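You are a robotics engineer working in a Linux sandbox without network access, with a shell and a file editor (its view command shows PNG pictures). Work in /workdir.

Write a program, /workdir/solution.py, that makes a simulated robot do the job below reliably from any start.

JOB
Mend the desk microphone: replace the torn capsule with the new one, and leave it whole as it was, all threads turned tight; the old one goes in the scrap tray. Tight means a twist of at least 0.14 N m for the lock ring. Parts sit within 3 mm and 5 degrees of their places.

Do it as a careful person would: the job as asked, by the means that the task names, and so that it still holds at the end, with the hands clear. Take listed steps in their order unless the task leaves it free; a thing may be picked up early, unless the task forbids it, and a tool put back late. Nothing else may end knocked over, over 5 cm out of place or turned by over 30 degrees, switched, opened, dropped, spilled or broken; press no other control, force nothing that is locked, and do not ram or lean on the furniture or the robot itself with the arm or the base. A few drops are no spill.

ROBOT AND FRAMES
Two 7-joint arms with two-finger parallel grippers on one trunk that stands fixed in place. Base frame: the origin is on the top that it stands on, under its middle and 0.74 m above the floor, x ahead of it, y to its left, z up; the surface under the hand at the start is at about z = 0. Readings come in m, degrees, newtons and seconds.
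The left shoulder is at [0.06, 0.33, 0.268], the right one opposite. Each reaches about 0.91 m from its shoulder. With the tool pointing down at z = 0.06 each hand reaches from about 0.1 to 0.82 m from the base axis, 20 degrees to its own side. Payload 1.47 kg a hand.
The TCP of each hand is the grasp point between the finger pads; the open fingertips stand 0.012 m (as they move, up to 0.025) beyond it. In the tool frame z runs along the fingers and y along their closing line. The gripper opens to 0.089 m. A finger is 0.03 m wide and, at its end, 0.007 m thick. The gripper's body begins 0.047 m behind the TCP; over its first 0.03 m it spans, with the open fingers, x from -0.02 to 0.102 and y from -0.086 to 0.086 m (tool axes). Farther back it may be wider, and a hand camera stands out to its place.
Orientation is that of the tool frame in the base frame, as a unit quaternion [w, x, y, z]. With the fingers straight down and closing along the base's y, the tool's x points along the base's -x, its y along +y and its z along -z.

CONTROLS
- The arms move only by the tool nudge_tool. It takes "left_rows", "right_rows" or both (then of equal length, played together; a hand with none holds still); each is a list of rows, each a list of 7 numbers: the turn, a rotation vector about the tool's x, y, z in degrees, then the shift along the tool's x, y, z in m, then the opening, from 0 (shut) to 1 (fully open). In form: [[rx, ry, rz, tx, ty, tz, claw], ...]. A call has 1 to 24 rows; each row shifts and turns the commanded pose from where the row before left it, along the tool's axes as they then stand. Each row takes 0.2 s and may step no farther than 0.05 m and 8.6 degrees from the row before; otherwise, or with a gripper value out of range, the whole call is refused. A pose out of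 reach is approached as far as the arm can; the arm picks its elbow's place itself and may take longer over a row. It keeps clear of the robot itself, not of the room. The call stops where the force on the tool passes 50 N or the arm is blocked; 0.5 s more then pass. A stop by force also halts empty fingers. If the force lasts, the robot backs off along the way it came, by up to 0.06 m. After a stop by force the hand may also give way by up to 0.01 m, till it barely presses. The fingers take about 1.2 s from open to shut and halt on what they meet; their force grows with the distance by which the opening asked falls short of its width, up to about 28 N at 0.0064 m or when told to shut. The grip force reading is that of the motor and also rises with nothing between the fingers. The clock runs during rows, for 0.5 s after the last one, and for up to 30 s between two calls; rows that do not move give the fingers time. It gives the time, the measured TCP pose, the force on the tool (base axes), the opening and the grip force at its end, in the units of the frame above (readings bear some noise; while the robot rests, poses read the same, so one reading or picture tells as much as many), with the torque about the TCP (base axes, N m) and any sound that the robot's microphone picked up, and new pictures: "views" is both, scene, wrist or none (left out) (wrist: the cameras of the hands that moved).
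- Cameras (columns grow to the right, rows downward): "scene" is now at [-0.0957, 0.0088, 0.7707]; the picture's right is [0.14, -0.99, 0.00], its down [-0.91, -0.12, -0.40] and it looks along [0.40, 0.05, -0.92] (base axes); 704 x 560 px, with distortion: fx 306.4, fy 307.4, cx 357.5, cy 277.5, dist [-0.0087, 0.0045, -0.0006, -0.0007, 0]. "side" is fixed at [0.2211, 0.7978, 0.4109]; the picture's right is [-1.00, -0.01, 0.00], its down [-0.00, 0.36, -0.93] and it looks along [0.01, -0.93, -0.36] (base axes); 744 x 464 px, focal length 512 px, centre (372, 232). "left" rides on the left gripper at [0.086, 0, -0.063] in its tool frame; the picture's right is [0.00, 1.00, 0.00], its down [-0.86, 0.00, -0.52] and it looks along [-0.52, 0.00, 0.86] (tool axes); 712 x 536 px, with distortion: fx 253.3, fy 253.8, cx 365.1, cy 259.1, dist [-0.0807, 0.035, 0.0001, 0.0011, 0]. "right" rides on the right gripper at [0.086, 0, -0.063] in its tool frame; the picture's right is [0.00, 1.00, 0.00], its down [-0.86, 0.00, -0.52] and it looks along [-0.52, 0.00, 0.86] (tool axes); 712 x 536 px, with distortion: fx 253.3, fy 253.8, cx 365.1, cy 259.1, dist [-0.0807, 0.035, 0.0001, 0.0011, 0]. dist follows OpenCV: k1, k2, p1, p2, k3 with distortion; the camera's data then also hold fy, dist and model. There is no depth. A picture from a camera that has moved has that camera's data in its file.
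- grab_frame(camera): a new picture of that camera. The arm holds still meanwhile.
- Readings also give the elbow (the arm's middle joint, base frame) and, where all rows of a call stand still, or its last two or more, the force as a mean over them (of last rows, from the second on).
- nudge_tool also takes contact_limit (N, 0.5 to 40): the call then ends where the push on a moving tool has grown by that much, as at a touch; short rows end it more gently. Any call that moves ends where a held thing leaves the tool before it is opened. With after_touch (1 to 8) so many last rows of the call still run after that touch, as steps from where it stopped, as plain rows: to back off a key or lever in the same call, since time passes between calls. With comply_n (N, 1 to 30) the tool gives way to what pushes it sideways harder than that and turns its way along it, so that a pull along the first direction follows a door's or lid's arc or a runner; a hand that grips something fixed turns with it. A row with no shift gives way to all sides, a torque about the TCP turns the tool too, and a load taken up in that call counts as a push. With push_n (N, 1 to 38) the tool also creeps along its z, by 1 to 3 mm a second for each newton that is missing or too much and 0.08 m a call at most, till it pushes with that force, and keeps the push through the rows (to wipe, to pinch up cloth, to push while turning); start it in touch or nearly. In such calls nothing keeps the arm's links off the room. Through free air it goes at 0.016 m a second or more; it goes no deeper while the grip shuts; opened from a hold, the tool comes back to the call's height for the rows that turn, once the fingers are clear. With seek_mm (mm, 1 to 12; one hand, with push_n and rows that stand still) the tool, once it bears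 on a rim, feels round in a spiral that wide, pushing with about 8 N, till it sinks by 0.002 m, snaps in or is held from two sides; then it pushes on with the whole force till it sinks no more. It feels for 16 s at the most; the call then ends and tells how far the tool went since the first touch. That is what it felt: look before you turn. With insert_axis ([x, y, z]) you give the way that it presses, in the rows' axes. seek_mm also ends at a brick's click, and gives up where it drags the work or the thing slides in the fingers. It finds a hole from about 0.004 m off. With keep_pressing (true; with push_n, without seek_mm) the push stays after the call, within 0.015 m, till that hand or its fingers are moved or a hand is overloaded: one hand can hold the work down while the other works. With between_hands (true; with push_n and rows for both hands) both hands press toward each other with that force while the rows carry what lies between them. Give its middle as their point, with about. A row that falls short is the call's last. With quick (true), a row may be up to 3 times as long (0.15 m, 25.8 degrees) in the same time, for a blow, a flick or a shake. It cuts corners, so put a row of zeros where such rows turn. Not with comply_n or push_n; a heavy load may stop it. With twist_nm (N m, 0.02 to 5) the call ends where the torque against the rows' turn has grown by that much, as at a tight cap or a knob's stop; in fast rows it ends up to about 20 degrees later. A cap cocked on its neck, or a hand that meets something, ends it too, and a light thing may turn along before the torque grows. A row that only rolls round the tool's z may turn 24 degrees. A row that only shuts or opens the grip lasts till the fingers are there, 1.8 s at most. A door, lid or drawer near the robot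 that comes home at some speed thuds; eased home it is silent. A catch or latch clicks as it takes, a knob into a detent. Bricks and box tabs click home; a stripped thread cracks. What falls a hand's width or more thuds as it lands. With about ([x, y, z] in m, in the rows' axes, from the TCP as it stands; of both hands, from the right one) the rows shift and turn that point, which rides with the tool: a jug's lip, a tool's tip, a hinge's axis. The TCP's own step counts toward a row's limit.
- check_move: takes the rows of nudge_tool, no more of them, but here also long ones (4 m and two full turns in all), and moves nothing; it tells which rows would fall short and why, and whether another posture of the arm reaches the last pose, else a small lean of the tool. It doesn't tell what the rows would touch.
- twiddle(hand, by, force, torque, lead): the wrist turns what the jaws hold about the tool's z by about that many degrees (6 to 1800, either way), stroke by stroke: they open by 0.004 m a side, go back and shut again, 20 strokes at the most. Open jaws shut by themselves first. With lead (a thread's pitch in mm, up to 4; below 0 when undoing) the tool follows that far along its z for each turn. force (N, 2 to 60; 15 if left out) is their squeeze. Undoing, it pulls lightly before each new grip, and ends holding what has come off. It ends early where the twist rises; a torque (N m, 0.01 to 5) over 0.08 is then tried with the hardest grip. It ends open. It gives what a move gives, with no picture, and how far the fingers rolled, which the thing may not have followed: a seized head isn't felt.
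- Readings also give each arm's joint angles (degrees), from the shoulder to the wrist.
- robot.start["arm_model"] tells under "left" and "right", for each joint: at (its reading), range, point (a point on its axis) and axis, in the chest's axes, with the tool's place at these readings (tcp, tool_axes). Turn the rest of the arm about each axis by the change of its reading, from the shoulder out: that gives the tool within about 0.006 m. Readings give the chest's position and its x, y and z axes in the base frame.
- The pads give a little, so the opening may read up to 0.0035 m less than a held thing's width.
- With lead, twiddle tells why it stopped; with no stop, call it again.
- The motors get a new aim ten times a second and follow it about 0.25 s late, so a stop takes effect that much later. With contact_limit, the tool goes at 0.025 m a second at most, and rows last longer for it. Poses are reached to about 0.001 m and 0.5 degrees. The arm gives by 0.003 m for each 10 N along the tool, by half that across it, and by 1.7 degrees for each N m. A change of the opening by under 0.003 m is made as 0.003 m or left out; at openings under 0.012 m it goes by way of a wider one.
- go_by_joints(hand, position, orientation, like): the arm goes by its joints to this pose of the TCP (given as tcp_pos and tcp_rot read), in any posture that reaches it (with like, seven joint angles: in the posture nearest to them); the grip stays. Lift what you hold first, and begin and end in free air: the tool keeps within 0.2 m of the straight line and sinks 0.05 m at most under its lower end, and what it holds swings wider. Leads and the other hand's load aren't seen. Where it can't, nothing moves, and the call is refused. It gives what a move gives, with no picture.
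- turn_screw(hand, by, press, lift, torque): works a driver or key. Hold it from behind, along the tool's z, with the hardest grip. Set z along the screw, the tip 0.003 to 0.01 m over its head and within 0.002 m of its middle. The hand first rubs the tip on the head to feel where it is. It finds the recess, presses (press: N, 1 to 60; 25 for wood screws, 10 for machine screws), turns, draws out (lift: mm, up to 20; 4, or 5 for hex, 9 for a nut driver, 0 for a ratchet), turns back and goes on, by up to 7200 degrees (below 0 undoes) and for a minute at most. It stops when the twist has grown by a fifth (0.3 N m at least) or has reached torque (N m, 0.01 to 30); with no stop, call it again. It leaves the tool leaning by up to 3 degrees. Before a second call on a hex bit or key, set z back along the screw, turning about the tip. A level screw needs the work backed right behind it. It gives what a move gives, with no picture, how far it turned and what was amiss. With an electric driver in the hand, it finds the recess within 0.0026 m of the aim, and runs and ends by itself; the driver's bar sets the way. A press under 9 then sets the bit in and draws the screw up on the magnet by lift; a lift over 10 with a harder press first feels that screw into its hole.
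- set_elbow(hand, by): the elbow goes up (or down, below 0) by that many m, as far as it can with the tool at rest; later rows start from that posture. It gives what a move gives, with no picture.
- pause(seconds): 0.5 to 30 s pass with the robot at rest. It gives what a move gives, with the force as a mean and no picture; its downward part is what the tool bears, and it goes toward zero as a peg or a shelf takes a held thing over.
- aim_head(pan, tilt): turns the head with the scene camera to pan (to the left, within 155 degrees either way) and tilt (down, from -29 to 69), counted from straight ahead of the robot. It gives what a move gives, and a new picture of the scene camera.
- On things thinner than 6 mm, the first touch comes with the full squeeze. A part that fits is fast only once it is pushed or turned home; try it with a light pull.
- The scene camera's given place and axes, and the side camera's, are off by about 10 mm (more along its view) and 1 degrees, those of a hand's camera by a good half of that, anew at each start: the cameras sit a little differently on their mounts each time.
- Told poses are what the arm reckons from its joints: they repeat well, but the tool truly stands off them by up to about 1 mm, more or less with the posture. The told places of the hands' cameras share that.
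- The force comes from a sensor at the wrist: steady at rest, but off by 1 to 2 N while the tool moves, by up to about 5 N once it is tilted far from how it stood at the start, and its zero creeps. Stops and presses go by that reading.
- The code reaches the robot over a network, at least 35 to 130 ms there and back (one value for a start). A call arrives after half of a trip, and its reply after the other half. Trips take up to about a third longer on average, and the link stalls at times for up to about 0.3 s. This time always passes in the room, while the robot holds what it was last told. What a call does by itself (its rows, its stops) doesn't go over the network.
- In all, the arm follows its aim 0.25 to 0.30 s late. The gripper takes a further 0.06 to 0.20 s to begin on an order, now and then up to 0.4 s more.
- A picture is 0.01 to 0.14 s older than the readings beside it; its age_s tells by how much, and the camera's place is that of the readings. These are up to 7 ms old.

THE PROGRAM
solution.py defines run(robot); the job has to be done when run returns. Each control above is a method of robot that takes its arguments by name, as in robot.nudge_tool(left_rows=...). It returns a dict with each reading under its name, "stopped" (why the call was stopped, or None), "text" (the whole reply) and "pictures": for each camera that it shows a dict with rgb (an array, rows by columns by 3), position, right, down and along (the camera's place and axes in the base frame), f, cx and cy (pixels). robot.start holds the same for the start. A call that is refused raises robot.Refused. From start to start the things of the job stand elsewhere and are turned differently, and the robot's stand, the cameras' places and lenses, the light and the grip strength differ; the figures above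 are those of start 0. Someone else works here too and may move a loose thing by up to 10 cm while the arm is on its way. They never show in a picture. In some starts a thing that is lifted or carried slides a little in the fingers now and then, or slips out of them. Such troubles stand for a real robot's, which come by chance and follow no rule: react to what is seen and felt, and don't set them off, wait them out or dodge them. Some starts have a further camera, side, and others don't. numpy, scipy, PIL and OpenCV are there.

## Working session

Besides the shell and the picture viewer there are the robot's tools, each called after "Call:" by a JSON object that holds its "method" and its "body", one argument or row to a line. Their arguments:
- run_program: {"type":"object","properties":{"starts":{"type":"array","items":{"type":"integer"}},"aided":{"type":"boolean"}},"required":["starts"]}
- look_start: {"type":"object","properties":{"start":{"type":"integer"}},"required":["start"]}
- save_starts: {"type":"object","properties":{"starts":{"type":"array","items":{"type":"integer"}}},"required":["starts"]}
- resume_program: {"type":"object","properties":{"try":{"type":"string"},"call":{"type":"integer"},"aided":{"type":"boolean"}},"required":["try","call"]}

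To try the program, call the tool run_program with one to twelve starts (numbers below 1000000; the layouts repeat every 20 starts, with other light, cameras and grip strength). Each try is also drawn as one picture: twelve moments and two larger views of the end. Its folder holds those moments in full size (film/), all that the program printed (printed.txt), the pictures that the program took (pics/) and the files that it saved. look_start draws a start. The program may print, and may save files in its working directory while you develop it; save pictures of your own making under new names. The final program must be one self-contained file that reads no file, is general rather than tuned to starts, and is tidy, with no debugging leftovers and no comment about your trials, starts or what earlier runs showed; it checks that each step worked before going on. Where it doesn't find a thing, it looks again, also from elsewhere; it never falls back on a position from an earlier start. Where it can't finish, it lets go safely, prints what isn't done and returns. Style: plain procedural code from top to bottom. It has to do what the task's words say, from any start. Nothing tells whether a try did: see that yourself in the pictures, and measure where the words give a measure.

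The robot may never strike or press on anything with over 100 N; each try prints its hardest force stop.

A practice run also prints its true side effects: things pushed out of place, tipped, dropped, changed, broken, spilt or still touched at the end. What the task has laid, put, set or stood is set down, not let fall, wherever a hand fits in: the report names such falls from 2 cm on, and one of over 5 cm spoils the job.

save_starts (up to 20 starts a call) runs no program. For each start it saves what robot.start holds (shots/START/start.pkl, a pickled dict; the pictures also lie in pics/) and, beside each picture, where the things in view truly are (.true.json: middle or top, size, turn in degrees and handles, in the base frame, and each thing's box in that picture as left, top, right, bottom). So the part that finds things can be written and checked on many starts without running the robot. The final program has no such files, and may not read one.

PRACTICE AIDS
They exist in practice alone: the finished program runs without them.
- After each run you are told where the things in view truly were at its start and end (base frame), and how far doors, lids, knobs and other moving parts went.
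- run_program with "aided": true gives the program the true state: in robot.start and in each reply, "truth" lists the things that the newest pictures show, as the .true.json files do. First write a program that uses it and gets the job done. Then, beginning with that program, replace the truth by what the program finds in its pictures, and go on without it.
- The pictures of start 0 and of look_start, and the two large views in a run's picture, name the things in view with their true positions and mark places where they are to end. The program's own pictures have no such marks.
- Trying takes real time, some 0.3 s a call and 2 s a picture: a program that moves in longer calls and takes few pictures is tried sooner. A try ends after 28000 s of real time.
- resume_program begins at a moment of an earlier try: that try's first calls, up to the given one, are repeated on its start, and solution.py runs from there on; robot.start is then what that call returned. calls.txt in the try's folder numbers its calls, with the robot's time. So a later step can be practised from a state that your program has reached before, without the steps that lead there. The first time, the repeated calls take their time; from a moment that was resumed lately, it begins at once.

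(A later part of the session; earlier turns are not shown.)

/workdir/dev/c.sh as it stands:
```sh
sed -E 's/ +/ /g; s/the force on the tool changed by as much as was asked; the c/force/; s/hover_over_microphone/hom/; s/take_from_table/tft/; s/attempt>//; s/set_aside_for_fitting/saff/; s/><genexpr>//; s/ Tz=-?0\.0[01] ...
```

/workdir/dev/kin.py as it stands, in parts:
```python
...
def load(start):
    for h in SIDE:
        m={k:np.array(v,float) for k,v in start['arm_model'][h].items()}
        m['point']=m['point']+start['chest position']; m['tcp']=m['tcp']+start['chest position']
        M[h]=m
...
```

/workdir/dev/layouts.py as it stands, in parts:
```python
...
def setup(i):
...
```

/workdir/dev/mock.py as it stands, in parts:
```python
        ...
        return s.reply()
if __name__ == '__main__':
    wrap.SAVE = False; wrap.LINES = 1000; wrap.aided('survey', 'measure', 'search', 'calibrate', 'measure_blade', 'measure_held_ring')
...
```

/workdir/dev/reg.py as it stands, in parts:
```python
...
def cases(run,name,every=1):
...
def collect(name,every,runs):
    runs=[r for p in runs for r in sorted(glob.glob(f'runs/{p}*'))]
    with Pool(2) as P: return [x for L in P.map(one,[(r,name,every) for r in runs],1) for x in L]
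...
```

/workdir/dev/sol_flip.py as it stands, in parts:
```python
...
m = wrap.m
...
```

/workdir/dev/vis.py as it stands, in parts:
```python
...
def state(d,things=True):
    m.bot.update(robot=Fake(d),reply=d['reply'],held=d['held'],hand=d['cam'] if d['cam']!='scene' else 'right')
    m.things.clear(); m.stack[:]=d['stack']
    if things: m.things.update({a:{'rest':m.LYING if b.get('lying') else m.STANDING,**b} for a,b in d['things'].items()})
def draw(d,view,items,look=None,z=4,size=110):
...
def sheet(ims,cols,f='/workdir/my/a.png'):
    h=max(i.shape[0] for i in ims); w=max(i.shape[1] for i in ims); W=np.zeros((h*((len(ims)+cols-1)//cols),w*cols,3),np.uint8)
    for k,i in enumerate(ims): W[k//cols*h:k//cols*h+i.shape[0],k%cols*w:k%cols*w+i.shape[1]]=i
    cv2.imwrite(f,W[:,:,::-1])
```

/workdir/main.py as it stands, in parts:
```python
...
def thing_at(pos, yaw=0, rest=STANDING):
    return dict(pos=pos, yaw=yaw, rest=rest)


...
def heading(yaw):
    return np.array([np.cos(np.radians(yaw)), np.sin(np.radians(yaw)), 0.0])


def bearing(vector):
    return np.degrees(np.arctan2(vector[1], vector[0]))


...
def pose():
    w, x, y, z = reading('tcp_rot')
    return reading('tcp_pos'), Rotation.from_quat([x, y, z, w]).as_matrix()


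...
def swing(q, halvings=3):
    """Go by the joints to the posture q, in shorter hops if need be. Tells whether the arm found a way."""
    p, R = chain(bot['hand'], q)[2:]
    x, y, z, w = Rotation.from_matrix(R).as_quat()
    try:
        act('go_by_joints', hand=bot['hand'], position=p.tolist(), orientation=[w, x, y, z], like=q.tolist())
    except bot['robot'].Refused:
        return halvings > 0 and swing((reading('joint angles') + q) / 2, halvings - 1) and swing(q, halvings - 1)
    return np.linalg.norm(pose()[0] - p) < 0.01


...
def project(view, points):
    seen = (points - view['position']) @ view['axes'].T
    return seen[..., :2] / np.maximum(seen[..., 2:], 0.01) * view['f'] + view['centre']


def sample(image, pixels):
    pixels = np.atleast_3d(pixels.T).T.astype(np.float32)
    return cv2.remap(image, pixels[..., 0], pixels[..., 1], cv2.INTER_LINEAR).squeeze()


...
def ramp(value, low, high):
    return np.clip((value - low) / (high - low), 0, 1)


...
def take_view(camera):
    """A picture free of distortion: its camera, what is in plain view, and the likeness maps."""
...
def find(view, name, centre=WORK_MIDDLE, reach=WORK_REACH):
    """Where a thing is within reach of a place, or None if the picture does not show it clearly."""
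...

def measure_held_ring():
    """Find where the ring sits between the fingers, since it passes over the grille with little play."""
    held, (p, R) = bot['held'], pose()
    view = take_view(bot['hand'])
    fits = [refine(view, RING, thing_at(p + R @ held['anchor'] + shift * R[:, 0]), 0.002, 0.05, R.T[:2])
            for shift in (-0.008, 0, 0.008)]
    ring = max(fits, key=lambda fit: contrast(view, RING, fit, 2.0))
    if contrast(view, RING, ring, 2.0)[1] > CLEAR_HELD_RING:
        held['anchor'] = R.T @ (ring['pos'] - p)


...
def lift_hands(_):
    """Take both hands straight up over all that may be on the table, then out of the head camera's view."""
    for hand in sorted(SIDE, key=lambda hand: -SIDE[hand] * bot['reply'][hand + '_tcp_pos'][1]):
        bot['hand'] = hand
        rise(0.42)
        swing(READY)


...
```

```bash
cd /workdir && for s in 421 430 424 428 435; do echo "== $s"; n=$(grep -n -m1 'put_on>move contact' runs/054_start$s/log.txt | cut -d: -f1); k=7; [ $s = 421 -o $s = 430 ] && k=13; sed -n "$((n-2))p;$((n)),$((n+k))p" runs/054_start$s/log.txt | sh dev/c.sh 140; done
```

```text
== 421
 HELD lock ring centre in tool [-1.3 0.3 22.3] tilt 180 yaw-hand -23
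115 [191] r fit>put_on>move contact_limit=2 p=[0.2402 0.0134 0.1174] y=-118 op=0.0568 STOP force 
116 [208] r fit>put_on>feel_way_in push_n=7 seek_mm=4 p=[0.2402 0.0145 0.1165] y=-119 F=[1.8, -3.0, 10.2] Tz=0.02 op=0.0568 
117 [209] r fit>put_on>feel_way_in push_n=1 comply_n=1 p=[0.2398 0.0135 0.1166] y=-119 F=[-0.8, -1.2, 3.5] op=0.0568 
Could not screw the lock ring tight yet: the lock ring is upside down.
118 [211] r draw_back>rise>move p=[0.2386 0.0136 0.2378] y=-119 F=[-0.8, -0.2, -1.1] op=0.0568 
119 [212] r set_aside>put_down>travel>swing p=[0.2401 0.088 0.2243] y=-114 F=[-0.4, -0.7, -1.0] op=0.0568 
120 [213] r set_aside>put_down>travel>swing p=[0.2282 0.1484 0.0892] y=-110 op=0.0568 
121 [214] r draw_back>set_aside>put_down>move p=[0.2284 0.1499 0.0655] y=-110 op=0.0568 
122 [216] r draw_back>set_aside>put_down>move contact_limit=2 p=[0.2283 0.1486 0.0303] y=-110 op=0.0568 STOP force 
123 [218] r draw_back>set_aside>put_down>jaws p=[0.2283 0.1486 0.0303] y=-110 op=0.0809 
124 [219] r set_aside>put_down>rise>move p=[0.2276 0.1483 0.0813] y=-110 op=0.0809 
125 [221] r raise_arm>travel>swing p=[ 0.294 -0.2213 0.6012] y=-155 op=0.0809 
126 [224] r fit>hom>travel>swing p=[0.2423 0.0134 0.2151] y=-118 op=0.0809 
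 SEEN microphone body err 0.9 1.7 yaw 0.0 score 0.00 truth [0.241, 0.013, 0.053] tilt 0
== 430
 HELD lock ring centre in tool [ 0.5 0.3 21.3] tilt 179 yaw-hand -97
96 [158] l fit>put_on>move contact_limit=2 p=[ 0.1351 -0.148 0.1175] y=99 op=0.0564 STOP force 
97 [165] l fit>put_on>feel_way_in push_n=7 seek_mm=4 p=[ 0.1342 -0.1456 0.1172] y=99 F=[1.6, -1.7, -1.1] Tz=-0.02 op=0.0559 STOP it sank and
98 [166] l fit>put_on>feel_way_in push_n=1 comply_n=1 p=[ 0.1345 -0.1458 0.1172] y=99 op=0.0559 
Could not screw the lock ring tight yet: the lock ring is upside down.
99 [167] l draw_back>rise>move p=[ 0.1339 -0.1446 0.2399] y=99 F=[0.4, -0.4, -1.3] op=0.0559 
100 [169] l set_aside>put_down>travel>swing p=[ 0.1932 -0.1875 0.2229] y=105 op=0.0559 
101 [171] l set_aside>put_down>travel>swing p=[ 0.2588 -0.2099 0.0902] y=110 op=0.0559 
102 [171] l draw_back>set_aside>put_down>move p=[ 0.2592 -0.2107 0.0655] y=110 Tz=0.02 op=0.0559 
103 [174] l draw_back>set_aside>put_down>move contact_limit=2 p=[ 0.2589 -0.2107 0.0313] y=110 op=0.0559 STOP force 
104 [176] l draw_back>set_aside>put_down>jaws p=[ 0.2589 -0.2107 0.0313] y=110 op=0.0805 
105 [177] l set_aside>put_down>rise>move p=[ 0.2596 -0.211 0.0808] y=110 op=0.0805 
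106 [179] l raise_arm>travel>swing p=[0.2942 0.2215 0.6014] y=155 op=0.0805 
107 [182] l fit>hom>travel>swing p=[ 0.1352 -0.1476 0.2149] y=99 op=0.0805 
 SEEN microphone body err 1.0 -0.1 yaw 0.0 score 0.00 truth [0.135, -0.147, 0.053] tilt 0
== 424
 HELD lock ring centre in tool [-0.2 0.1 25.3] tilt 179 yaw-hand -169
122 [192] l fit>put_on>move contact_limit=2 p=[ 0.1961 -0.1365 0.1214] y=106 op=0.056 STOP force 
123 [209] l fit>put_on>feel_way_in push_n=7 seek_mm=4 p=[ 0.1961 -0.1388 0.1201] y=105 F=[5.3, -0.5, 3.2] Tz=-0.03 op=0.056 
124 [211] l fit>put_on>feel_way_in push_n=1 comply_n=1 p=[ 0.1963 -0.1388 0.1201] y=105 F=[2.5, -0.4, 0.8] op=0.056 
Could not screw the lock ring tight yet: the lock ring is upside down.
125 [212] l draw_back>rise>move p=[ 0.1961 -0.1382 0.2403] y=105 op=0.056 
126 [213] l set_aside>put_down>travel>swing p=[ 0.2422 -0.198 0.2246] y=108 op=0.056 
127 [214] l set_aside>put_down>travel>swing p=[ 0.2884 -0.2392 0.0888] y=112 op=0.056 
128 [215] l draw_back>set_aside>put_down>move p=[ 0.2878 -0.2402 0.0654] y=112 op=0.056 
== 428
 HELD lock ring centre in tool [ 0.1 -0.4 22.1] tilt 180 yaw-hand -171
162 [251] r fit>put_on>move contact_limit=2 p=[0.0739 0.1638 0.1176] y=179 op=0.056 STOP force 
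163 [264] r fit>put_on>feel_way_in push_n=7 seek_mm=4 p=[0.0744 0.1657 0.1171] y=178 F=[0.1, -0.7, 1.0] op=0.056 STOP it sank and bears agai
164 [265] r fit>put_on>feel_way_in push_n=1 comply_n=1 p=[0.0742 0.1657 0.1171] y=178 op=0.056 
Could not screw the lock ring tight yet: the lock ring is upside down.
165 [267] r draw_back>rise>move p=[0.0736 0.1657 0.2398] y=178 op=0.056 
166 [269] r set_aside>put_down>travel>swing p=[0.1425 0.1405 0.2106] y=-145 op=0.056 
167 [271] r set_aside>put_down>travel>swing p=[0.201 0.0905 0.0899] y=-109 op=0.056 
168 [272] r draw_back>set_aside>put_down>move p=[0.2003 0.0895 0.0643] y=-109 op=0.056 
== 435
 HELD lock ring centre in tool [ 0.3 0.1 22.3] tilt 179 yaw-hand 193
118 [202] r fit>put_on>move contact_limit=2 p=[ 0.2417 -0.0203 0.1177] y=-120 op=0.056 STOP force 
119 [219] r fit>put_on>feel_way_in push_n=7 seek_mm=4 p=[ 0.2422 -0.0208 0.1171] y=-122 F=[-2.4, 5.0, 7.0] Tz=0.03 op=0.056 
120 [221] r fit>put_on>feel_way_in push_n=1 comply_n=1 p=[ 0.2416 -0.0211 0.1167] y=-122 F=[-0.5, 0.0, 3.6] op=0.056 
Could not screw the lock ring tight yet: the lock ring is upside down.
121 [222] r draw_back>rise>move p=[ 0.2411 -0.0222 0.2384] y=-122 op=0.056 
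122 [223] r set_aside>put_down>travel>swing p=[ 0.2811 -0.0806 0.2101] y=-132 op=0.056 
123 [225] r set_aside>put_down>travel>swing p=[ 0.2903 -0.1517 0.0897] y=-142 op=0.056 
124 [226] r draw_back>set_aside>put_down>move p=[ 0.2887 -0.1522 0.0646] y=-142 op=0.056 
```

```bash
cd /workdir && for s in 421 430 424; do echo "== $s"; grep -E -B1 'Could not' runs/054_start$s/log.txt | grep -v '^--' | sh dev/c.sh 130; done; echo; sed -n '/^126 /,/^150 /p' runs/054_start421/log.txt | sh dev/c.sh 140
```

```text
== 421
95 [160] r set_aside>put_down>travel>swing p=[ 0.3397 -0.2719 0.0744] y=-87 Tz=-0.03 op=0.0337 STOP the held thing left the tool; 
Could not screw the lock ring tight yet: the lock ring slipped out of the fingers.
117 [209] r fit>put_on>feel_way_in push_n=1 comply_n=1 p=[0.2398 0.0135 0.1166] y=-119 F=[-0.8, -1.2, 3.5] op=0.0568 
Could not screw the lock ring tight yet: the lock ring is upside down.
 SEEN microphone body err 1.3 1.5 yaw 0.0 score 0.00 truth [0.241, 0.013, 0.053] tilt 0
Could not screw the lock ring tight yet: the mesh grille is not on the microphone.
MISSEEN lock ring err 46.3 238.9 yaw 69.8 lying score 0.00 truth [0.241, 0.013, 0.096] tilt 180
Could not screw the lock ring tight yet: the lock ring is not where it was.
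UNSEEN lock ring None truth ([0.241, 0.013, 0.096], 180)
Could not screw the lock ring tight yet: the lock ring is not to be seen.
UNSEEN lock ring None truth ([0.241, 0.014, 0.096], 180)
Could not screw the lock ring tight yet: the lock ring is not to be seen.
217 [373] r fit>fit>rise>move p=[0.2422 0.014 0.2156] y=-118 op=0.0 
Could not screw the lock ring tight yet: the lock ring cannot be brought to the hand.
== 430
77 [130] l put_down>travel>rise>move p=[ 0.2622 -0.2027 0.2156] y=81 Tz=-0.05 op=0.0115 STOP the held thing left the tool; the com
Could not screw the lock ring tight yet: the lock ring slipped out of the fingers.
98 [166] l fit>put_on>feel_way_in push_n=1 comply_n=1 p=[ 0.1345 -0.1458 0.1172] y=99 op=0.0559 
Could not screw the lock ring tight yet: the lock ring is upside down.
 SEEN microphone body err 0.7 0.1 yaw 0.0 score 0.00 truth [0.135, -0.147, 0.053] tilt 0
Could not screw the lock ring tight yet: the mesh grille is not on the microphone.
UNSEEN lock ring None truth ([0.135, -0.146, 0.096], 180)
Could not screw the lock ring tight yet: the lock ring is not to be seen.
203 [326] l fit>fit>rise>move p=[ 0.1358 -0.1468 0.2159] y=99 op=0.0 
Could not screw the lock ring tight yet: the lock ring cannot be brought to the hand.
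244 [380] l fit>fit>rise>move p=[ 0.1363 -0.1458 0.2157] y=99 op=0.0 
Could not screw the lock ring tight yet: the lock ring cannot be brought to the hand.
UNSEEN lock ring None truth ([0.136, -0.147, 0.096], 180)
Could not screw the lock ring tight yet: the lock ring is not to be seen.
== 424
124 [211] l fit>put_on>feel_way_in push_n=1 comply_n=1 p=[ 0.1963 -0.1388 0.1201] y=105 F=[2.5, -0.4, 0.8] op=0.056 
Could not screw the lock ring tight yet: the lock ring is upside down.
 SEEN microphone body (array([ 0.1975, -0.1375, 0. ]), 0, '', 0.0) truth None
Could not screw the lock ring tight yet: the mesh grille is not on the microphone.
177 [279] l hom>travel>rise>move p=[ 0.2873 -0.2372 0.1404] y=142 op=0.0275 STOP the held thing left the tool; the commanded pose 
Could not screw the lock ring tight yet: the mesh grille slipped out of the fingers.
UNSEEN lock ring None truth ([0.197, -0.137, 0.096], 180)
Could not screw the lock ring tight yet: the lock ring is not to be seen.
326 [592] l fit>tighten>take_off>move contact_limit=10 p=[ 0.1973 -0.1366 0.2403] y=-43 op=0.0563 
Could not screw the lock ring tight yet: the lock ring does not catch its thread.
 SEEN microphone body err 1.3 1.3 yaw 0.0 score 0.00 truth [0.196, -0.138, 0.053] tilt 0
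Could not screw the lock ring tight yet: the mesh grille is not on the microphone.
UNSEEN lock ring None truth ([0.197, -0.138, 0.096], 180)
Could not screw the lock ring tight yet: the lock ring is not to be seen.

126 [224] r fit>hom>travel>swing p=[0.2423 0.0134 0.2151] y=-118 op=0.0809 
 SEEN microphone body err 0.9 1.7 yaw 0.0 score 0.00 truth [0.241, 0.013, 0.053] tilt 0
128 [225] r fit>fit>is_seated>move p=[0.2411 0.0152 0.1958] y=-118 op=0.0809 
129 [227] r fit>fit>is_seated>jaws p=[0.2413 0.015 0.1964] y=-118 op=0.0 
130 [229] r fit>fit>is_seated>move contact_limit=2 p=[0.2421 0.0151 0.1703] y=-118 op=0.0 
131 [231] r fit>take_off>reach_for>jaws p=[0.2419 0.0151 0.1701] y=-118 op=0.0636 
132 [232] r hom>travel>rise>move p=[0.242 0.0145 0.2153] y=-118 op=0.0636 
133 [233] r reach_for>hom>travel>swing p=[0.2421 0.0147 0.2153] y=-118 op=0.0636 
 SEEN microphone body err 1.0 1.6 yaw 0.0 score 0.00 truth [0.241, 0.013, 0.053] tilt 0
135 [234] r fit>take_off>reach_for>move p=[0.242 0.0144 0.1749] y=-118 op=0.0639 
136 [237] r fit>take_off>reach_for>move contact_limit=4 p=[0.2417 0.0142 0.1298] y=-118 op=0.0636 
137 [239] r take_off>close_on_microphone>close_on>jaws p=[0.2417 0.0141 0.1297] y=-118 op=0.0371 
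138 [240] r take_off>close_on_microphone>close_on>jaws p=[0.2417 0.0141 0.1297] y=-118 op=0.0643 
139 [241] r take_off>close_on_microphone>rise>move p=[0.2413 0.014 0.2149] y=-118 op=0.0643 
 SEEN microphone body err 1.3 1.5 yaw 0.0 score 0.00 truth [0.241, 0.013, 0.053] tilt 0
Could not screw the lock ring tight yet: the mesh grille is not on the microphone.
141 [243] r draw_back>jaws p=[0.2416 0.0142 0.2147] y=-118 op=0.0843 
142 [243] r draw_back>rise>move p=[0.2412 0.0147 0.2402] y=-118 op=0.0843 
143 [246] r raise_arm>travel>swing p=[ 0.2946 -0.2213 0.6006] y=-155 op=0.0843 
144 [248] r views_from_the_hand>fly_over>travel>swing p=[0.2419 0.0142 0.2146] y=-118 op=0.0843 
 SEEN mesh grille err 0.7 2.2 yaw 0.0 score 0.00 truth [0.229, 0.147, 0.033] tilt 0
146 [250] r bear_out>fly_over>travel>swing p=[0.2299 0.1484 0.2152] y=-110 op=0.0843 
 SEEN mesh grille err 0.4 4.6 yaw 0.0 score 0.00 truth [0.229, 0.147, 0.033] tilt 0
148 [253] r fit>fit>tft>jaws p=[0.2295 0.1492 0.2152] y=-110 op=0.0643 
149 [254] r fit>tft>travel>swing p=[0.2291 0.1512 0.131 ] y=-79 op=0.0643 
 SEEN mesh grille err 1.2 2.5 yaw 0.0 score 0.00 truth [0.229, 0.147, 0.033] tilt 0
151 [255] r fit>fit>tft>move p=[0.231 0.1497 0.1101] y=-79 op=0.0643 
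152 [258] r fit>fit>tft>move contact_limit=4 p=[0.2295 0.149 0.0438] y=-79 op=0.0643 
153 [260] r fit>tft>centre_part>roll p=[0.2294 0.1491 0.0438] y=-170 op=0.0643 
154 [262] r fit>tft>centre_part>jaws p=[0.2295 0.1492 0.0439] y=-170 op=0.0435 
155 [263] r fit>tft>centre_part>jaws p=[0.2295 0.1491 0.0438] y=-170 op=0.0636 
156 [266] r fit>tft>centre_part>move p=[0.2299 0.1498 0.0438] y=-79 op=0.0636 
157 [268] r fit>tft>close_on>jaws p=[0.2302 0.1499 0.0438] y=-79 op=0.0432 
158 [269] r fit>fit>tft>move p=[0.2309 0.149 0.0935] y=-79 F=[-0.6, -1.0, -0.5] op=0.0432 
159 [270] r hom>travel>rise>move p=[0.2312 0.1489 0.1405] y=-79 op=0.0432 
160 [272] r put_on>hom>travel>swing p=[0.243 0.0842 0.2484] y=-138 op=0.0432 
161 [274] r put_on>hom>travel>swing p=[0.2421 0.0147 0.24 ] y=163 op=0.0432 
 SEEN microphone body err 1.3 1.1 yaw 0.0 score 0.00 truth [0.241, 0.013, 0.053] tilt 0
 HELD mesh grille centre in tool [-0.2 -0.2 11. ] tilt 0 yaw-hand -55
163 [275] r fit>fit>put_on>move p=[0.2432 0.0133 0.2344] y=163 op=0.0432 
164 [280] r fit>fit>put_on>move contact_limit=2 p=[0.2419 0.0131 0.1339] y=163 op=0.0432 STOP force 
165 [298] r fit>fit>put_on>feel_way_in push_n=7 seek_mm=4 p=[0.2415 0.0123 0.1292] y=163 F=[-2.3, 1.4, 6.7] Tz=-0.03 op=0.0432 
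166 [299] r fit>fit>put_on>jaws p=[0.2415 0.0123 0.1292] y=163 op=0.0643 
167 [300] r fit>fit>is_seated>move p=[0.2429 0.0122 0.193 ] y=163 op=0.0643 
168 [302] r fit>fit>is_seated>jaws p=[0.2431 0.0126 0.1931] y=163 op=0.0 
169 [304] r fit>fit>is_seated>move contact_limit=2 p=[0.2427 0.0133 0.1769] y=163 F=[-0.4, -0.5, 1.1] op=0.0 STOP force 
170 [305] r fit>fit>rise>move p=[0.2421 0.0131 0.2147] y=163 op=0.0 
171 [307] r fit>make_ready>tft>jaws p=[0.2425 0.0135 0.2153] y=163 op=0.0765 
172 [308] r make_ready>tft>travel>swing p=[0.243 0.0869 0.2089] y=-168 op=0.0765 
173 [310] r make_ready>tft>travel>swing p=[0.23 0.1501 0.0807] y=-139 op=0.0765 
MISSEEN lock ring err 46.3 238.9 yaw 69.8 lying score 0.00 truth [0.241, 0.013, 0.096] tilt 180
Could not screw the lock ring tight yet: the lock ring is not where it was.
175 [311] r draw_back>jaws p=[0.2297 0.1501 0.0806] y=-140 op=0.0884 
176 [312] r draw_back>rise>move p=[0.23 0.1495 0.2404] y=-140 op=0.0884 
177 [315] r raise_arm>travel>swing p=[ 0.294 -0.2209 0.6014] y=-155 op=0.0884 
178 [317] r fit>hom>travel>swing p=[0.2423 0.0134 0.2141] y=-118 op=0.0884 
 SEEN microphone body err 1.2 1.6 yaw 0.0 score 0.00 truth [0.241, 0.013, 0.053] tilt 0
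180 [318] r fit>fit>is_seated>move p=[0.2422 0.0153 0.1978] y=-118 op=0.0884 
181 [320] r fit>fit>is_seated>jaws p=[0.2422 0.0156 0.1973] y=-118 op=0.0 
182 [323] r fit>fit>is_seated>move contact_limit=2 p=[0.242 0.0145 0.1768] y=-118 F=[-0.2, -0.4, 1.3] op=0.0 STOP force 
183 [324] r fit>fit>rise>move p=[0.2421 0.0149 0.215 ] y=-118 op=0.0 
184 [326] r fit>make_ready>tft>jaws p=[0.2421 0.015 0.2147] y=-118 op=0.0768 
185 [328] r make_ready>tft>travel>swing p=[0.2872 0.2518 0.1214] y=178 F=[-0.5, -1.0, 0.4] op=0.0768 
UNSEEN lock ring None truth ([0.241, 0.013, 0.096], 180)
Could not screw the lock ring tight yet: the lock ring is not to be seen.
187 [330] r draw_back>jaws p=[0.287 0.2518 0.1219] y=178 op=0.0887 
188 [331] r draw_back>rise>move p=[0.2876 0.2518 0.2402] y=178 op=0.0887 
189 [333] r raise_arm>travel>swing p=[ 0.2945 -0.221 0.6007] y=-155 op=0.0887 
190 [336] r views_from_the_hand>fly_over>travel>swing p=[0.2878 0.2511 0.2152] y=-111 op=0.0887 
MISSEEN lock ring err 45.5 277.1 yaw 73.5 lying score 0.00 truth [0.241, 0.013, 0.096] tilt 180
192 [337] r bear_out>fly_over>travel>swing p=[0.2867 0.29 0.2149] y=-110 op=0.0887 
MISSEEN lock ring err 45.0 285.7 yaw 74.8 lying score 0.00 truth [0.241, 0.013, 0.096] tilt 180
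194 [341] r fit>hom>travel>swing p=[0.2425 0.0145 0.2152] y=-118 op=0.0887 
 SEEN microphone body err 1.3 1.5 yaw 0.0 score 0.00 truth [0.241, 0.013, 0.053] tilt 0
196 [342] r fit>fit>is_seated>move p=[0.2416 0.0149 0.1956] y=-118 op=0.0887 
197 [344] r fit>fit>is_seated>jaws p=[0.242 0.0148 0.196 ] y=-118 op=0.0 
198 [346] r fit>fit>is_seated>move contact_limit=2 p=[0.2421 0.0154 0.177 ] y=-118 F=[0.2, -0.4, 1.4] op=0.0 STOP force 
199 [347] r fit>fit>rise>move p=[0.2417 0.0148 0.215 ] y=-118 op=0.0 
200 [350] r fit>make_ready>tft>jaws p=[0.2418 0.0149 0.2147] y=-118 op=0.0768 
201 [352] r make_ready>tft>travel>swing p=[0.2857 0.2988 0.1216] y=-177 op=0.0768 
UNSEEN lock ring None truth ([0.241, 0.014, 0.096], 180)
Could not screw the lock ring tight yet: the lock ring is not to be seen.
203 [353] r draw_back>jaws p=[0.2857 0.2991 0.122 ] y=-177 op=0.0887 
204 [355] r draw_back>rise>move p=[0.2855 0.2983 0.2402] y=-177 F=[-0.4, -0.2, 1.0] op=0.0887 
205 [357] r raise_arm>travel>swing p=[ 0.2943 -0.2202 0.6012] y=-155 op=0.0887 
206 [360] r views_from_the_hand>fly_over>travel>swing p=[0.2865 0.2984 0.2149] y=-110 op=0.0887 
MISSEEN lock ring err 45.2 260.1 yaw 74.7 lying score 0.00 truth [0.241, 0.014, 0.096] tilt 180
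208 [362] r bear_out>fly_over>travel>swing p=[0.2864 0.2743 0.2146] y=-111 op=0.0887 
MISSEEN lock ring err 45.1 284.4 yaw 74.0 lying score 0.00 truth [0.241, 0.014, 0.096] tilt 180
210 [364] r bear_out>fly_over>travel>swing p=[0.2862 0.2982 0.2148] y=-50 op=0.0887 
MISSEEN lock ring err 42.7 284.6 yaw 70.8 lying score 0.00 truth [0.241, 0.014, 0.096] tilt 180
212 [367] r fit>hom>travel>swing p=[0.2421 0.0142 0.2146] y=-118 op=0.0887 
 SEEN microphone body err 1.2 1.4 yaw 0.0 score 0.00 truth [0.241, 0.013, 0.053] tilt 0
214 [368] r fit>fit>is_seated>move p=[0.2423 0.0149 0.1966] y=-118 op=0.0887 
215 [370] r fit>fit>is_seated>jaws p=[0.2419 0.0147 0.1967] y=-118 op=0.0 
216 [373] r fit>fit>is_seated>move contact_limit=2 p=[0.242 0.0152 0.1769] y=-118 F=[-0.5, -1.1, 1.3] op=0.0 STOP force 
217 [373] r fit>fit>rise>move p=[0.2422 0.014 0.2156] y=-118 op=0.0 
Could not screw the lock ring tight yet: the lock ring cannot be brought to the hand.
218 [375] r clear_hand>draw_back>jaws p=[0.2422 0.0141 0.2154] y=-118 op=0.0201 
219 [376] r clear_hand>draw_back>rise>move p=[0.2419 0.0147 0.2397] y=-118 op=0.0201 
220 [378] r clear_hand>raise_arm>travel>swing p=[ 0.2943 -0.2206 0.6008] y=-155 op=0.0201 
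Not done: screw the lock ring tight.
END calls 220 clock 378 cpu 15
```

```bash
cd /workdir
sed -n '/^80 /,/^96 /p' runs/054_start421/log.txt | sh dev/c.sh 150; echo; sed -n '/^68 /,/^78 /p' runs/054_start430/log.txt | sh dev/c.sh 150; grep -h 'lock ring err.*tilt 9[0-9]\|lock ring err.*tilt 8[0-9]' runs/054*/log.txt | sh dev/c.sh 120; cat dev/vis.py | head -30; cat dev/data.py
```

```text
80 [138] r saff>set_aside>put_down>move p=[ 0.3432 -0.2535 0.0723] y=-68 Tz=0.05 op=0.0561 
81 [140] r saff>set_aside>put_down>move contact_limit=2 p=[ 0.3436 -0.2526 0.038 ] y=-68 Tz=0.02 op=0.0561 STOP force 
82 [141] r saff>set_aside>put_down>jaws p=[ 0.3436 -0.2526 0.038 ] y=-68 Tz=0.02 op=0.0802 
83 [143] r set_aside>put_down>rise>move p=[ 0.3432 -0.253 0.1223] y=-68 Tz=-0.02 op=0.0802 
84 [144] r look_at>fly_over>travel>swing p=[ 0.3502 -0.2704 0.2152] y=-168 op=0.0802 
 SEEN lock ring err 2.4 0.9 yaw 0.3 lying score 0.00 truth [0.351, -0.264, 0.029] tilt 90
86 [146] r fit>make_ready>tft>jaws p=[ 0.3502 -0.2703 0.2149] y=-168 op=0.0772 
87 [149] r make_ready>tft>travel>swing p=[ 0.3529 -0.2631 0.1213] y=-68 op=0.0772 
 SEEN lock ring err 1.6 2.9 yaw 1.1 lying score 0.00 truth [0.351, -0.264, 0.029] tilt 90
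89 [150] r make_ready>tft>travel>swing p=[ 0.3342 -0.2843 0.1433] y=-65 op=0.0772 
90 [152] r make_ready>tft>travel>swing p=[ 0.3613 -0.2804 0.0958] y=-67 Tz=-0.1 op=0.0772 
91 [153] r fit>make_ready>tft>move p=[ 0.36 -0.2806 0.0836] y=-67 Tz=-0.02 op=0.0772 
92 [156] r fit>make_ready>tft>move contact_limit=4 p=[ 0.3615 -0.2802 0.0257] y=-67 Tz=-0.03 op=0.0772 
93 [158] r make_ready>tft>close_on>jaws p=[ 0.3613 -0.2801 0.0257] y=-67 Tz=-0.04 op=0.0568 
94 [158] r fit>make_ready>tft>move p=[ 0.36 -0.2803 0.0766] y=-67 op=0.0568 
95 [160] r set_aside>put_down>travel>swing p=[ 0.3397 -0.2719 0.0744] y=-87 Tz=-0.03 op=0.0337 STOP the held thing left the tool; the commanded pose i
Could not screw the lock ring tight yet: the lock ring slipped out of the fingers.
96 [162] r draw_back>jaws p=[ 0.3408 -0.2721 0.0745] y=-87 Tz=-0.03 op=0.053 

68 [116] l fit>make_ready>tft>jaws p=[ 0.259 -0.2091 0.0815] y=111 op=0.0768 
69 [118] l make_ready>tft>travel>swing p=[ 0.2598 -0.2098 0.0813] y=80 op=0.0768 
 SEEN lock ring err 1.0 -0.9 yaw 0.0 score 0.00 truth [0.26, -0.21, 0.008] tilt 0
71 [120] l make_ready>tft>travel>swing p=[ 0.2317 -0.3029 0.0922] y=68 Tz=-0.03 op=0.0768 
72 [122] l make_ready>tft>travel>swing p=[ 0.2626 -0.2019 0.0963] y=80 F=[1.0, -0.4, 0.2] Tz=-0.13 op=0.0768 
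73 [123] l fit>make_ready>tft>move p=[ 0.2625 -0.2023 0.0433] y=80 Tz=-0.06 op=0.0768 
74 [124] l fit>make_ready>tft>move contact_limit=4 p=[ 0.2621 -0.2024 0.0263] y=80 Tz=-0.04 op=0.0768 
75 [126] l make_ready>tft>close_on>jaws p=[ 0.2622 -0.202 0.0262] y=80 Tz=-0.1 op=0.0568 
76 [127] l fit>make_ready>tft>move p=[ 0.262 -0.2019 0.0762] y=80 Tz=-0.03 op=0.0568 
77 [130] l put_down>travel>rise>move p=[ 0.2622 -0.2027 0.2156] y=81 Tz=-0.05 op=0.0115 STOP the held thing left the tool; the commanded pose is now t
Could not screw the lock ring tight yet: the lock ring slipped out of the fingers.
78 [131] l draw_back>jaws p=[ 0.2621 -0.2028 0.2154] y=80 Tz=-0.05 op=0.0315 
 SEEN lock ring err 2.4 0.9 yaw 0.3 lying score 0.00 truth [0.351, -0.264, 0.029] tilt 90
 SEEN lock ring err 1.6 2.9 yaw 1.1 lying score 0.00 truth [0.351, -0.264, 0.029] tilt 90
 SEEN lock ring err 0.8 0.9 yaw -1.5 lying score 0.00 truth [0.341, -0.118, 0.029] tilt 90
 SEEN lock ring err 1.0 0.7 yaw -1.2 lying score 0.00 truth [0.341, -0.118, 0.029] tilt 90
 SEEN lock ring err 0.6 0.8 yaw 1.1 lying score 0.00 truth [0.231, 0.12, 0.029] tilt 90
 SEEN lock ring err 1.1 1.5 yaw 2.6 lying score 0.00 truth [0.231, 0.12, 0.029] tilt 90
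 SEEN lock ring err 0.2 0.4 yaw 1.8 lying score 0.00 truth [0.185, 0.137, 0.029] tilt 90
 SEEN lock ring err -0.0 0.3 yaw 0.4 lying score 0.00 truth [0.185, 0.137, 0.029] tilt 90
 SEEN lock ring err -0.0 1.6 yaw 1.4 lying score 0.00 truth [0.195, 0.127, 0.029] tilt 90
 SEEN lock ring err -0.4 2.9 yaw 2.0 lying score 0.00 truth [0.195, 0.127, 0.029] tilt 90
 SEEN lock ring err 0.5 1.5 yaw -0.3 lying score 0.00 truth [0.337, -0.246, 0.029] tilt 90
 SEEN lock ring err -0.6 1.7 yaw 0.6 lying score 0.00 truth [0.337, -0.246, 0.029] tilt 90
 SEEN lock ring err -0.1 1.0 yaw -0.4 lying score 0.00 truth [0.353, -0.238, 0.029] tilt 90
 SEEN lock ring err -1.4 1.6 yaw 2.1 lying score 0.00 truth [0.353, -0.238, 0.029] tilt 90
"""Offline harness: replay saved pictures through main's vision."""
import sys,glob,pickle,time; sys.path.insert(0,'/workdir/dev'); import data,layouts,wrap,numpy as np,cv2; m=layouts.m
class Fake:
    def __init__(s,d): s.d=d
    def grab_frame(s,camera): return {'pictures':{camera:s.d['pic']}}
_L={}
def layout(run):
    i=int(run.split('start')[-1])%20
    if i not in _L: _L[i]=layouts.truth(i)
    return _L[i]
layouts.setup(0); m.bot.update(mounts={},failed=[],missed={},fallen=set())
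def state(d,things=True):
    m.bot.update(robot=Fake(d),reply=d['reply'],held=d['held'],hand=d['cam'] if d['cam']!='scene' else 'right')
    m.things.clear(); m.stack[:]=d['stack']
    if things: m.things.update({a:{'rest':m.LYING if b.get('lying') else m.STANDING,**b} for a,b in d['things'].items()})
def draw(d,view,items,look=None,z=4,size=110):
    p=d['pic']; K=np.array([[p['f'],0,p['cx']],[0,p['fy'],p['cy']],[0,0,1]])
    im=cv2.undistort(p['rgb'],K,np.array(p['dist']))
    if look: im=cv2.cvtColor((255*view[look]).astype(np.uint8),cv2.COLOR_GRAY2RGB)
    im=(im*(.6+.4*view['shown'][...,None])).astype(np.uint8)
    o=np.zeros(2,int)
    if size:
        c=m.project(view,np.vstack([p for _,p in m.solids(*items[0])][-1]).mean(0)); o=np.clip((c-size/2).astype(int),0,np.array(im.shape[1::-1])-size); im=im[o[1]:o[1]+size,o[0]:o[0]+size]
    im=cv2.resize(im,None,fx=z,fy=z,interpolation=cv2.INTER_CUBIC)
    for n,t in items:
        for look,pts in m.solids(n,t): cv2.polylines(im,[((m.outline(view,pts)-o+.5)*z-.5).round().astype(np.int32)],True,(0,255,255) if look else (255,0,255),1)
    return im
def sheet(ims,cols,f='/workdir/my/a.png'):
    h=max(i.shape[0] for i in ims); w=max(i.shape[1] for i in ims); W=np.zeros((h*((len(ims)+cols-1)//cols),w*cols,3),np.uint8)
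    for k,i in enumerate(ims): W[k//cols*h:k//cols*h+i.shape[0],k%cols*w:k%cols*w+i.shape[1]]=i
import glob, pickle, cv2, os, numpy as np
def load(run):
    metas = sorted(glob.glob(f'{run}/meta_*.pkl'), key=lambda f: int(f.split('_')[-2]))
    pics = [f for f in sorted(glob.glob(f'{run}/pics/*.png'), key=lambda f: int(os.path.basename(f).split('_')[0])) if not os.path.basename(f).startswith('000')]
    out = []
    for a, b in zip(metas, pics):
        d = pickle.load(open(a, 'rb')); assert d['cam'] in b, (a, b)
        d['file'] = b; d['pic']['rgb'] = cv2.imread(b)[:, :, ::-1].copy()
        d['T'] = {t['name']: {'centre': t.get('top'), 'tilt': 0, **t} for t in d['truth'] or []}
        out.append(d)
    return out
```

```bash
cd /workdir && cat > dev/lip.py <<'EOF'
"""Offline test of telling which way up the ring lies."""
import sys,glob; sys.path.insert(0,'/workdir/dev'); import reg; from reg import *
def stat(view, ring, cut):
    toward = m.bearing(view['position'] - ring['pos'])
    def wall(yaw, inner, outer):
        radii = np.linspace(0.0195, 0.0315, 25)
        pts = np.array([[ring['pos'] + r * m.heading(yaw + t) + (inner if r < 0.0285 else outer) * m.UP for r in radii] for t in range(-30, 31, 10)])
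        d = m.sample(view['steel'], m.project(view, pts))
        return 12.5 * (m.ramp(d, *cut) if cut else d).mean()
    return wall(toward, .016, 0) - wall(toward + 180, 0, .016)
def one(a):
    L = []
    for d in cases(a[0], m.RING, 1):
        T = d['T'][m.RING]
        if 10 < T['tilt'] < 170: continue
        view = setup(d, m.RING); t = m.find(view, m.RING, m.things[m.RING]['pos'], .12)
        if t is None or t['rest'] != m.STANDING: print('miss', d['file']); continue
        v = view['position'] - t['pos']
        L.append((d['file'], T['tilt'] > 90, d['reply'][d['cam'] + '_tcp_pos'][2], np.degrees(np.arctan2(np.hypot(*v[:2]), v[2])), [stat(view, t, c) for c in (None, (.5, .75), (.6, .8))], getattr(m, 'lip_is_down', lambda *a: 0)(view, t)))
    return L
reg.one = one
if __name__ == '__main__':
    R = collect(None, 1, sys.argv[1:]); pickle.dump(R, open('/tmp/lip.pkl', 'wb'))
    for close in (True, False):
        for down in (False, True):
            S = np.array([r[4] for r in R if r[1] == down and (r[2] < .12) == close])
            A = [r[3] for r in R if r[1] == down and (r[2] < .12) == close]
            if len(S): print('close' if close else 'hover', 'down' if down else 'up  ', len(S), 'angle %.0f-%.0f' % (min(A), max(A)), ' | '.join('%5.2f %5.2f %5.2f' % (S[:, i].min(), np.median(S[:, i]), S[:, i].max()) for i in range(3)), 'called down', sum(bool(r[5]) for r in R if r[1] == down and (r[2] < .12) == close))
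EOF
time python3 dev/lip.py 054 051 049 044 043 042 041 040 039 036
```

```text
miss runs/054_start424/pics/400_left.png
miss runs/054_start430/pics/159_left.png
close up   123 angle 12-34 -2.11  0.35  3.31 | -3.56  0.85  7.96 | -5.36  0.19  8.29 called down 0
close down 5 angle 30-32 -0.84  0.02  1.07 | -2.06  0.58  3.07 | -2.19  0.87  3.86 called down 0
hover up   51 angle 7-29 -1.88 -0.02  1.24 | -4.34  0.28  3.14 | -6.05 -0.46  4.72 called down 0
hover down 10 angle 13-25 -1.24  1.09  3.78 | -2.74  2.90  8.91 | -4.41  2.10  8.43 called down 0
real	0m58.403s
user	1m38.855s
sys	0m4.729s
```

```bash
cd /workdir && cat > /tmp/show.py <<'EOF'
import sys; sys.path.insert(0,'/workdir/dev'); import reg; from reg import *
R = pickle.load(open('/tmp/lip.pkl','rb'))
down = [r[0] for r in R if r[1] and r[2] < .12]; up = [r[0] for r in R if not r[1] and r[2] < .12][::25]
ims = []
for f in down + up:
    d = [d for d in data.load(f.split('/pics')[0]) if d['file'] == f][0]
    view = setup(d, m.RING); t = m.find(view, m.RING, m.things[m.RING]['pos'], .12)
    im = draw(d, view, [(m.RING, t)], z=3, size=86); ims.append((255 * (im / 255.) ** .6).astype(np.uint8))
held = {True: [], False: []}
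for run in sorted(glob.glob('runs/054*')) + sorted(glob.glob('runs/051*'))[:3]:
    for d in data.load(run):
        if 'measure_held_ring' in d['where'] and m.RING in d['T']:
            state(d); m.bot['mounts'] = d['mounts']; view = m.take_view(d['cam']); p, Rr = m.pose()
            im = draw(d, view, [(m.RING, m.thing_at(p + Rr @ d['held']['anchor']))], z=2, size=129)
            held[d['T'][m.RING]['tilt'] > 90].append((255 * (im / 255.) ** .6).astype(np.uint8))
print(len(held[True]), len(held[False]))
sheet(ims + held[True][:5] + held[False][:5], 5)
EOF
python3 /tmp/show.py
```

```text
5 6
```

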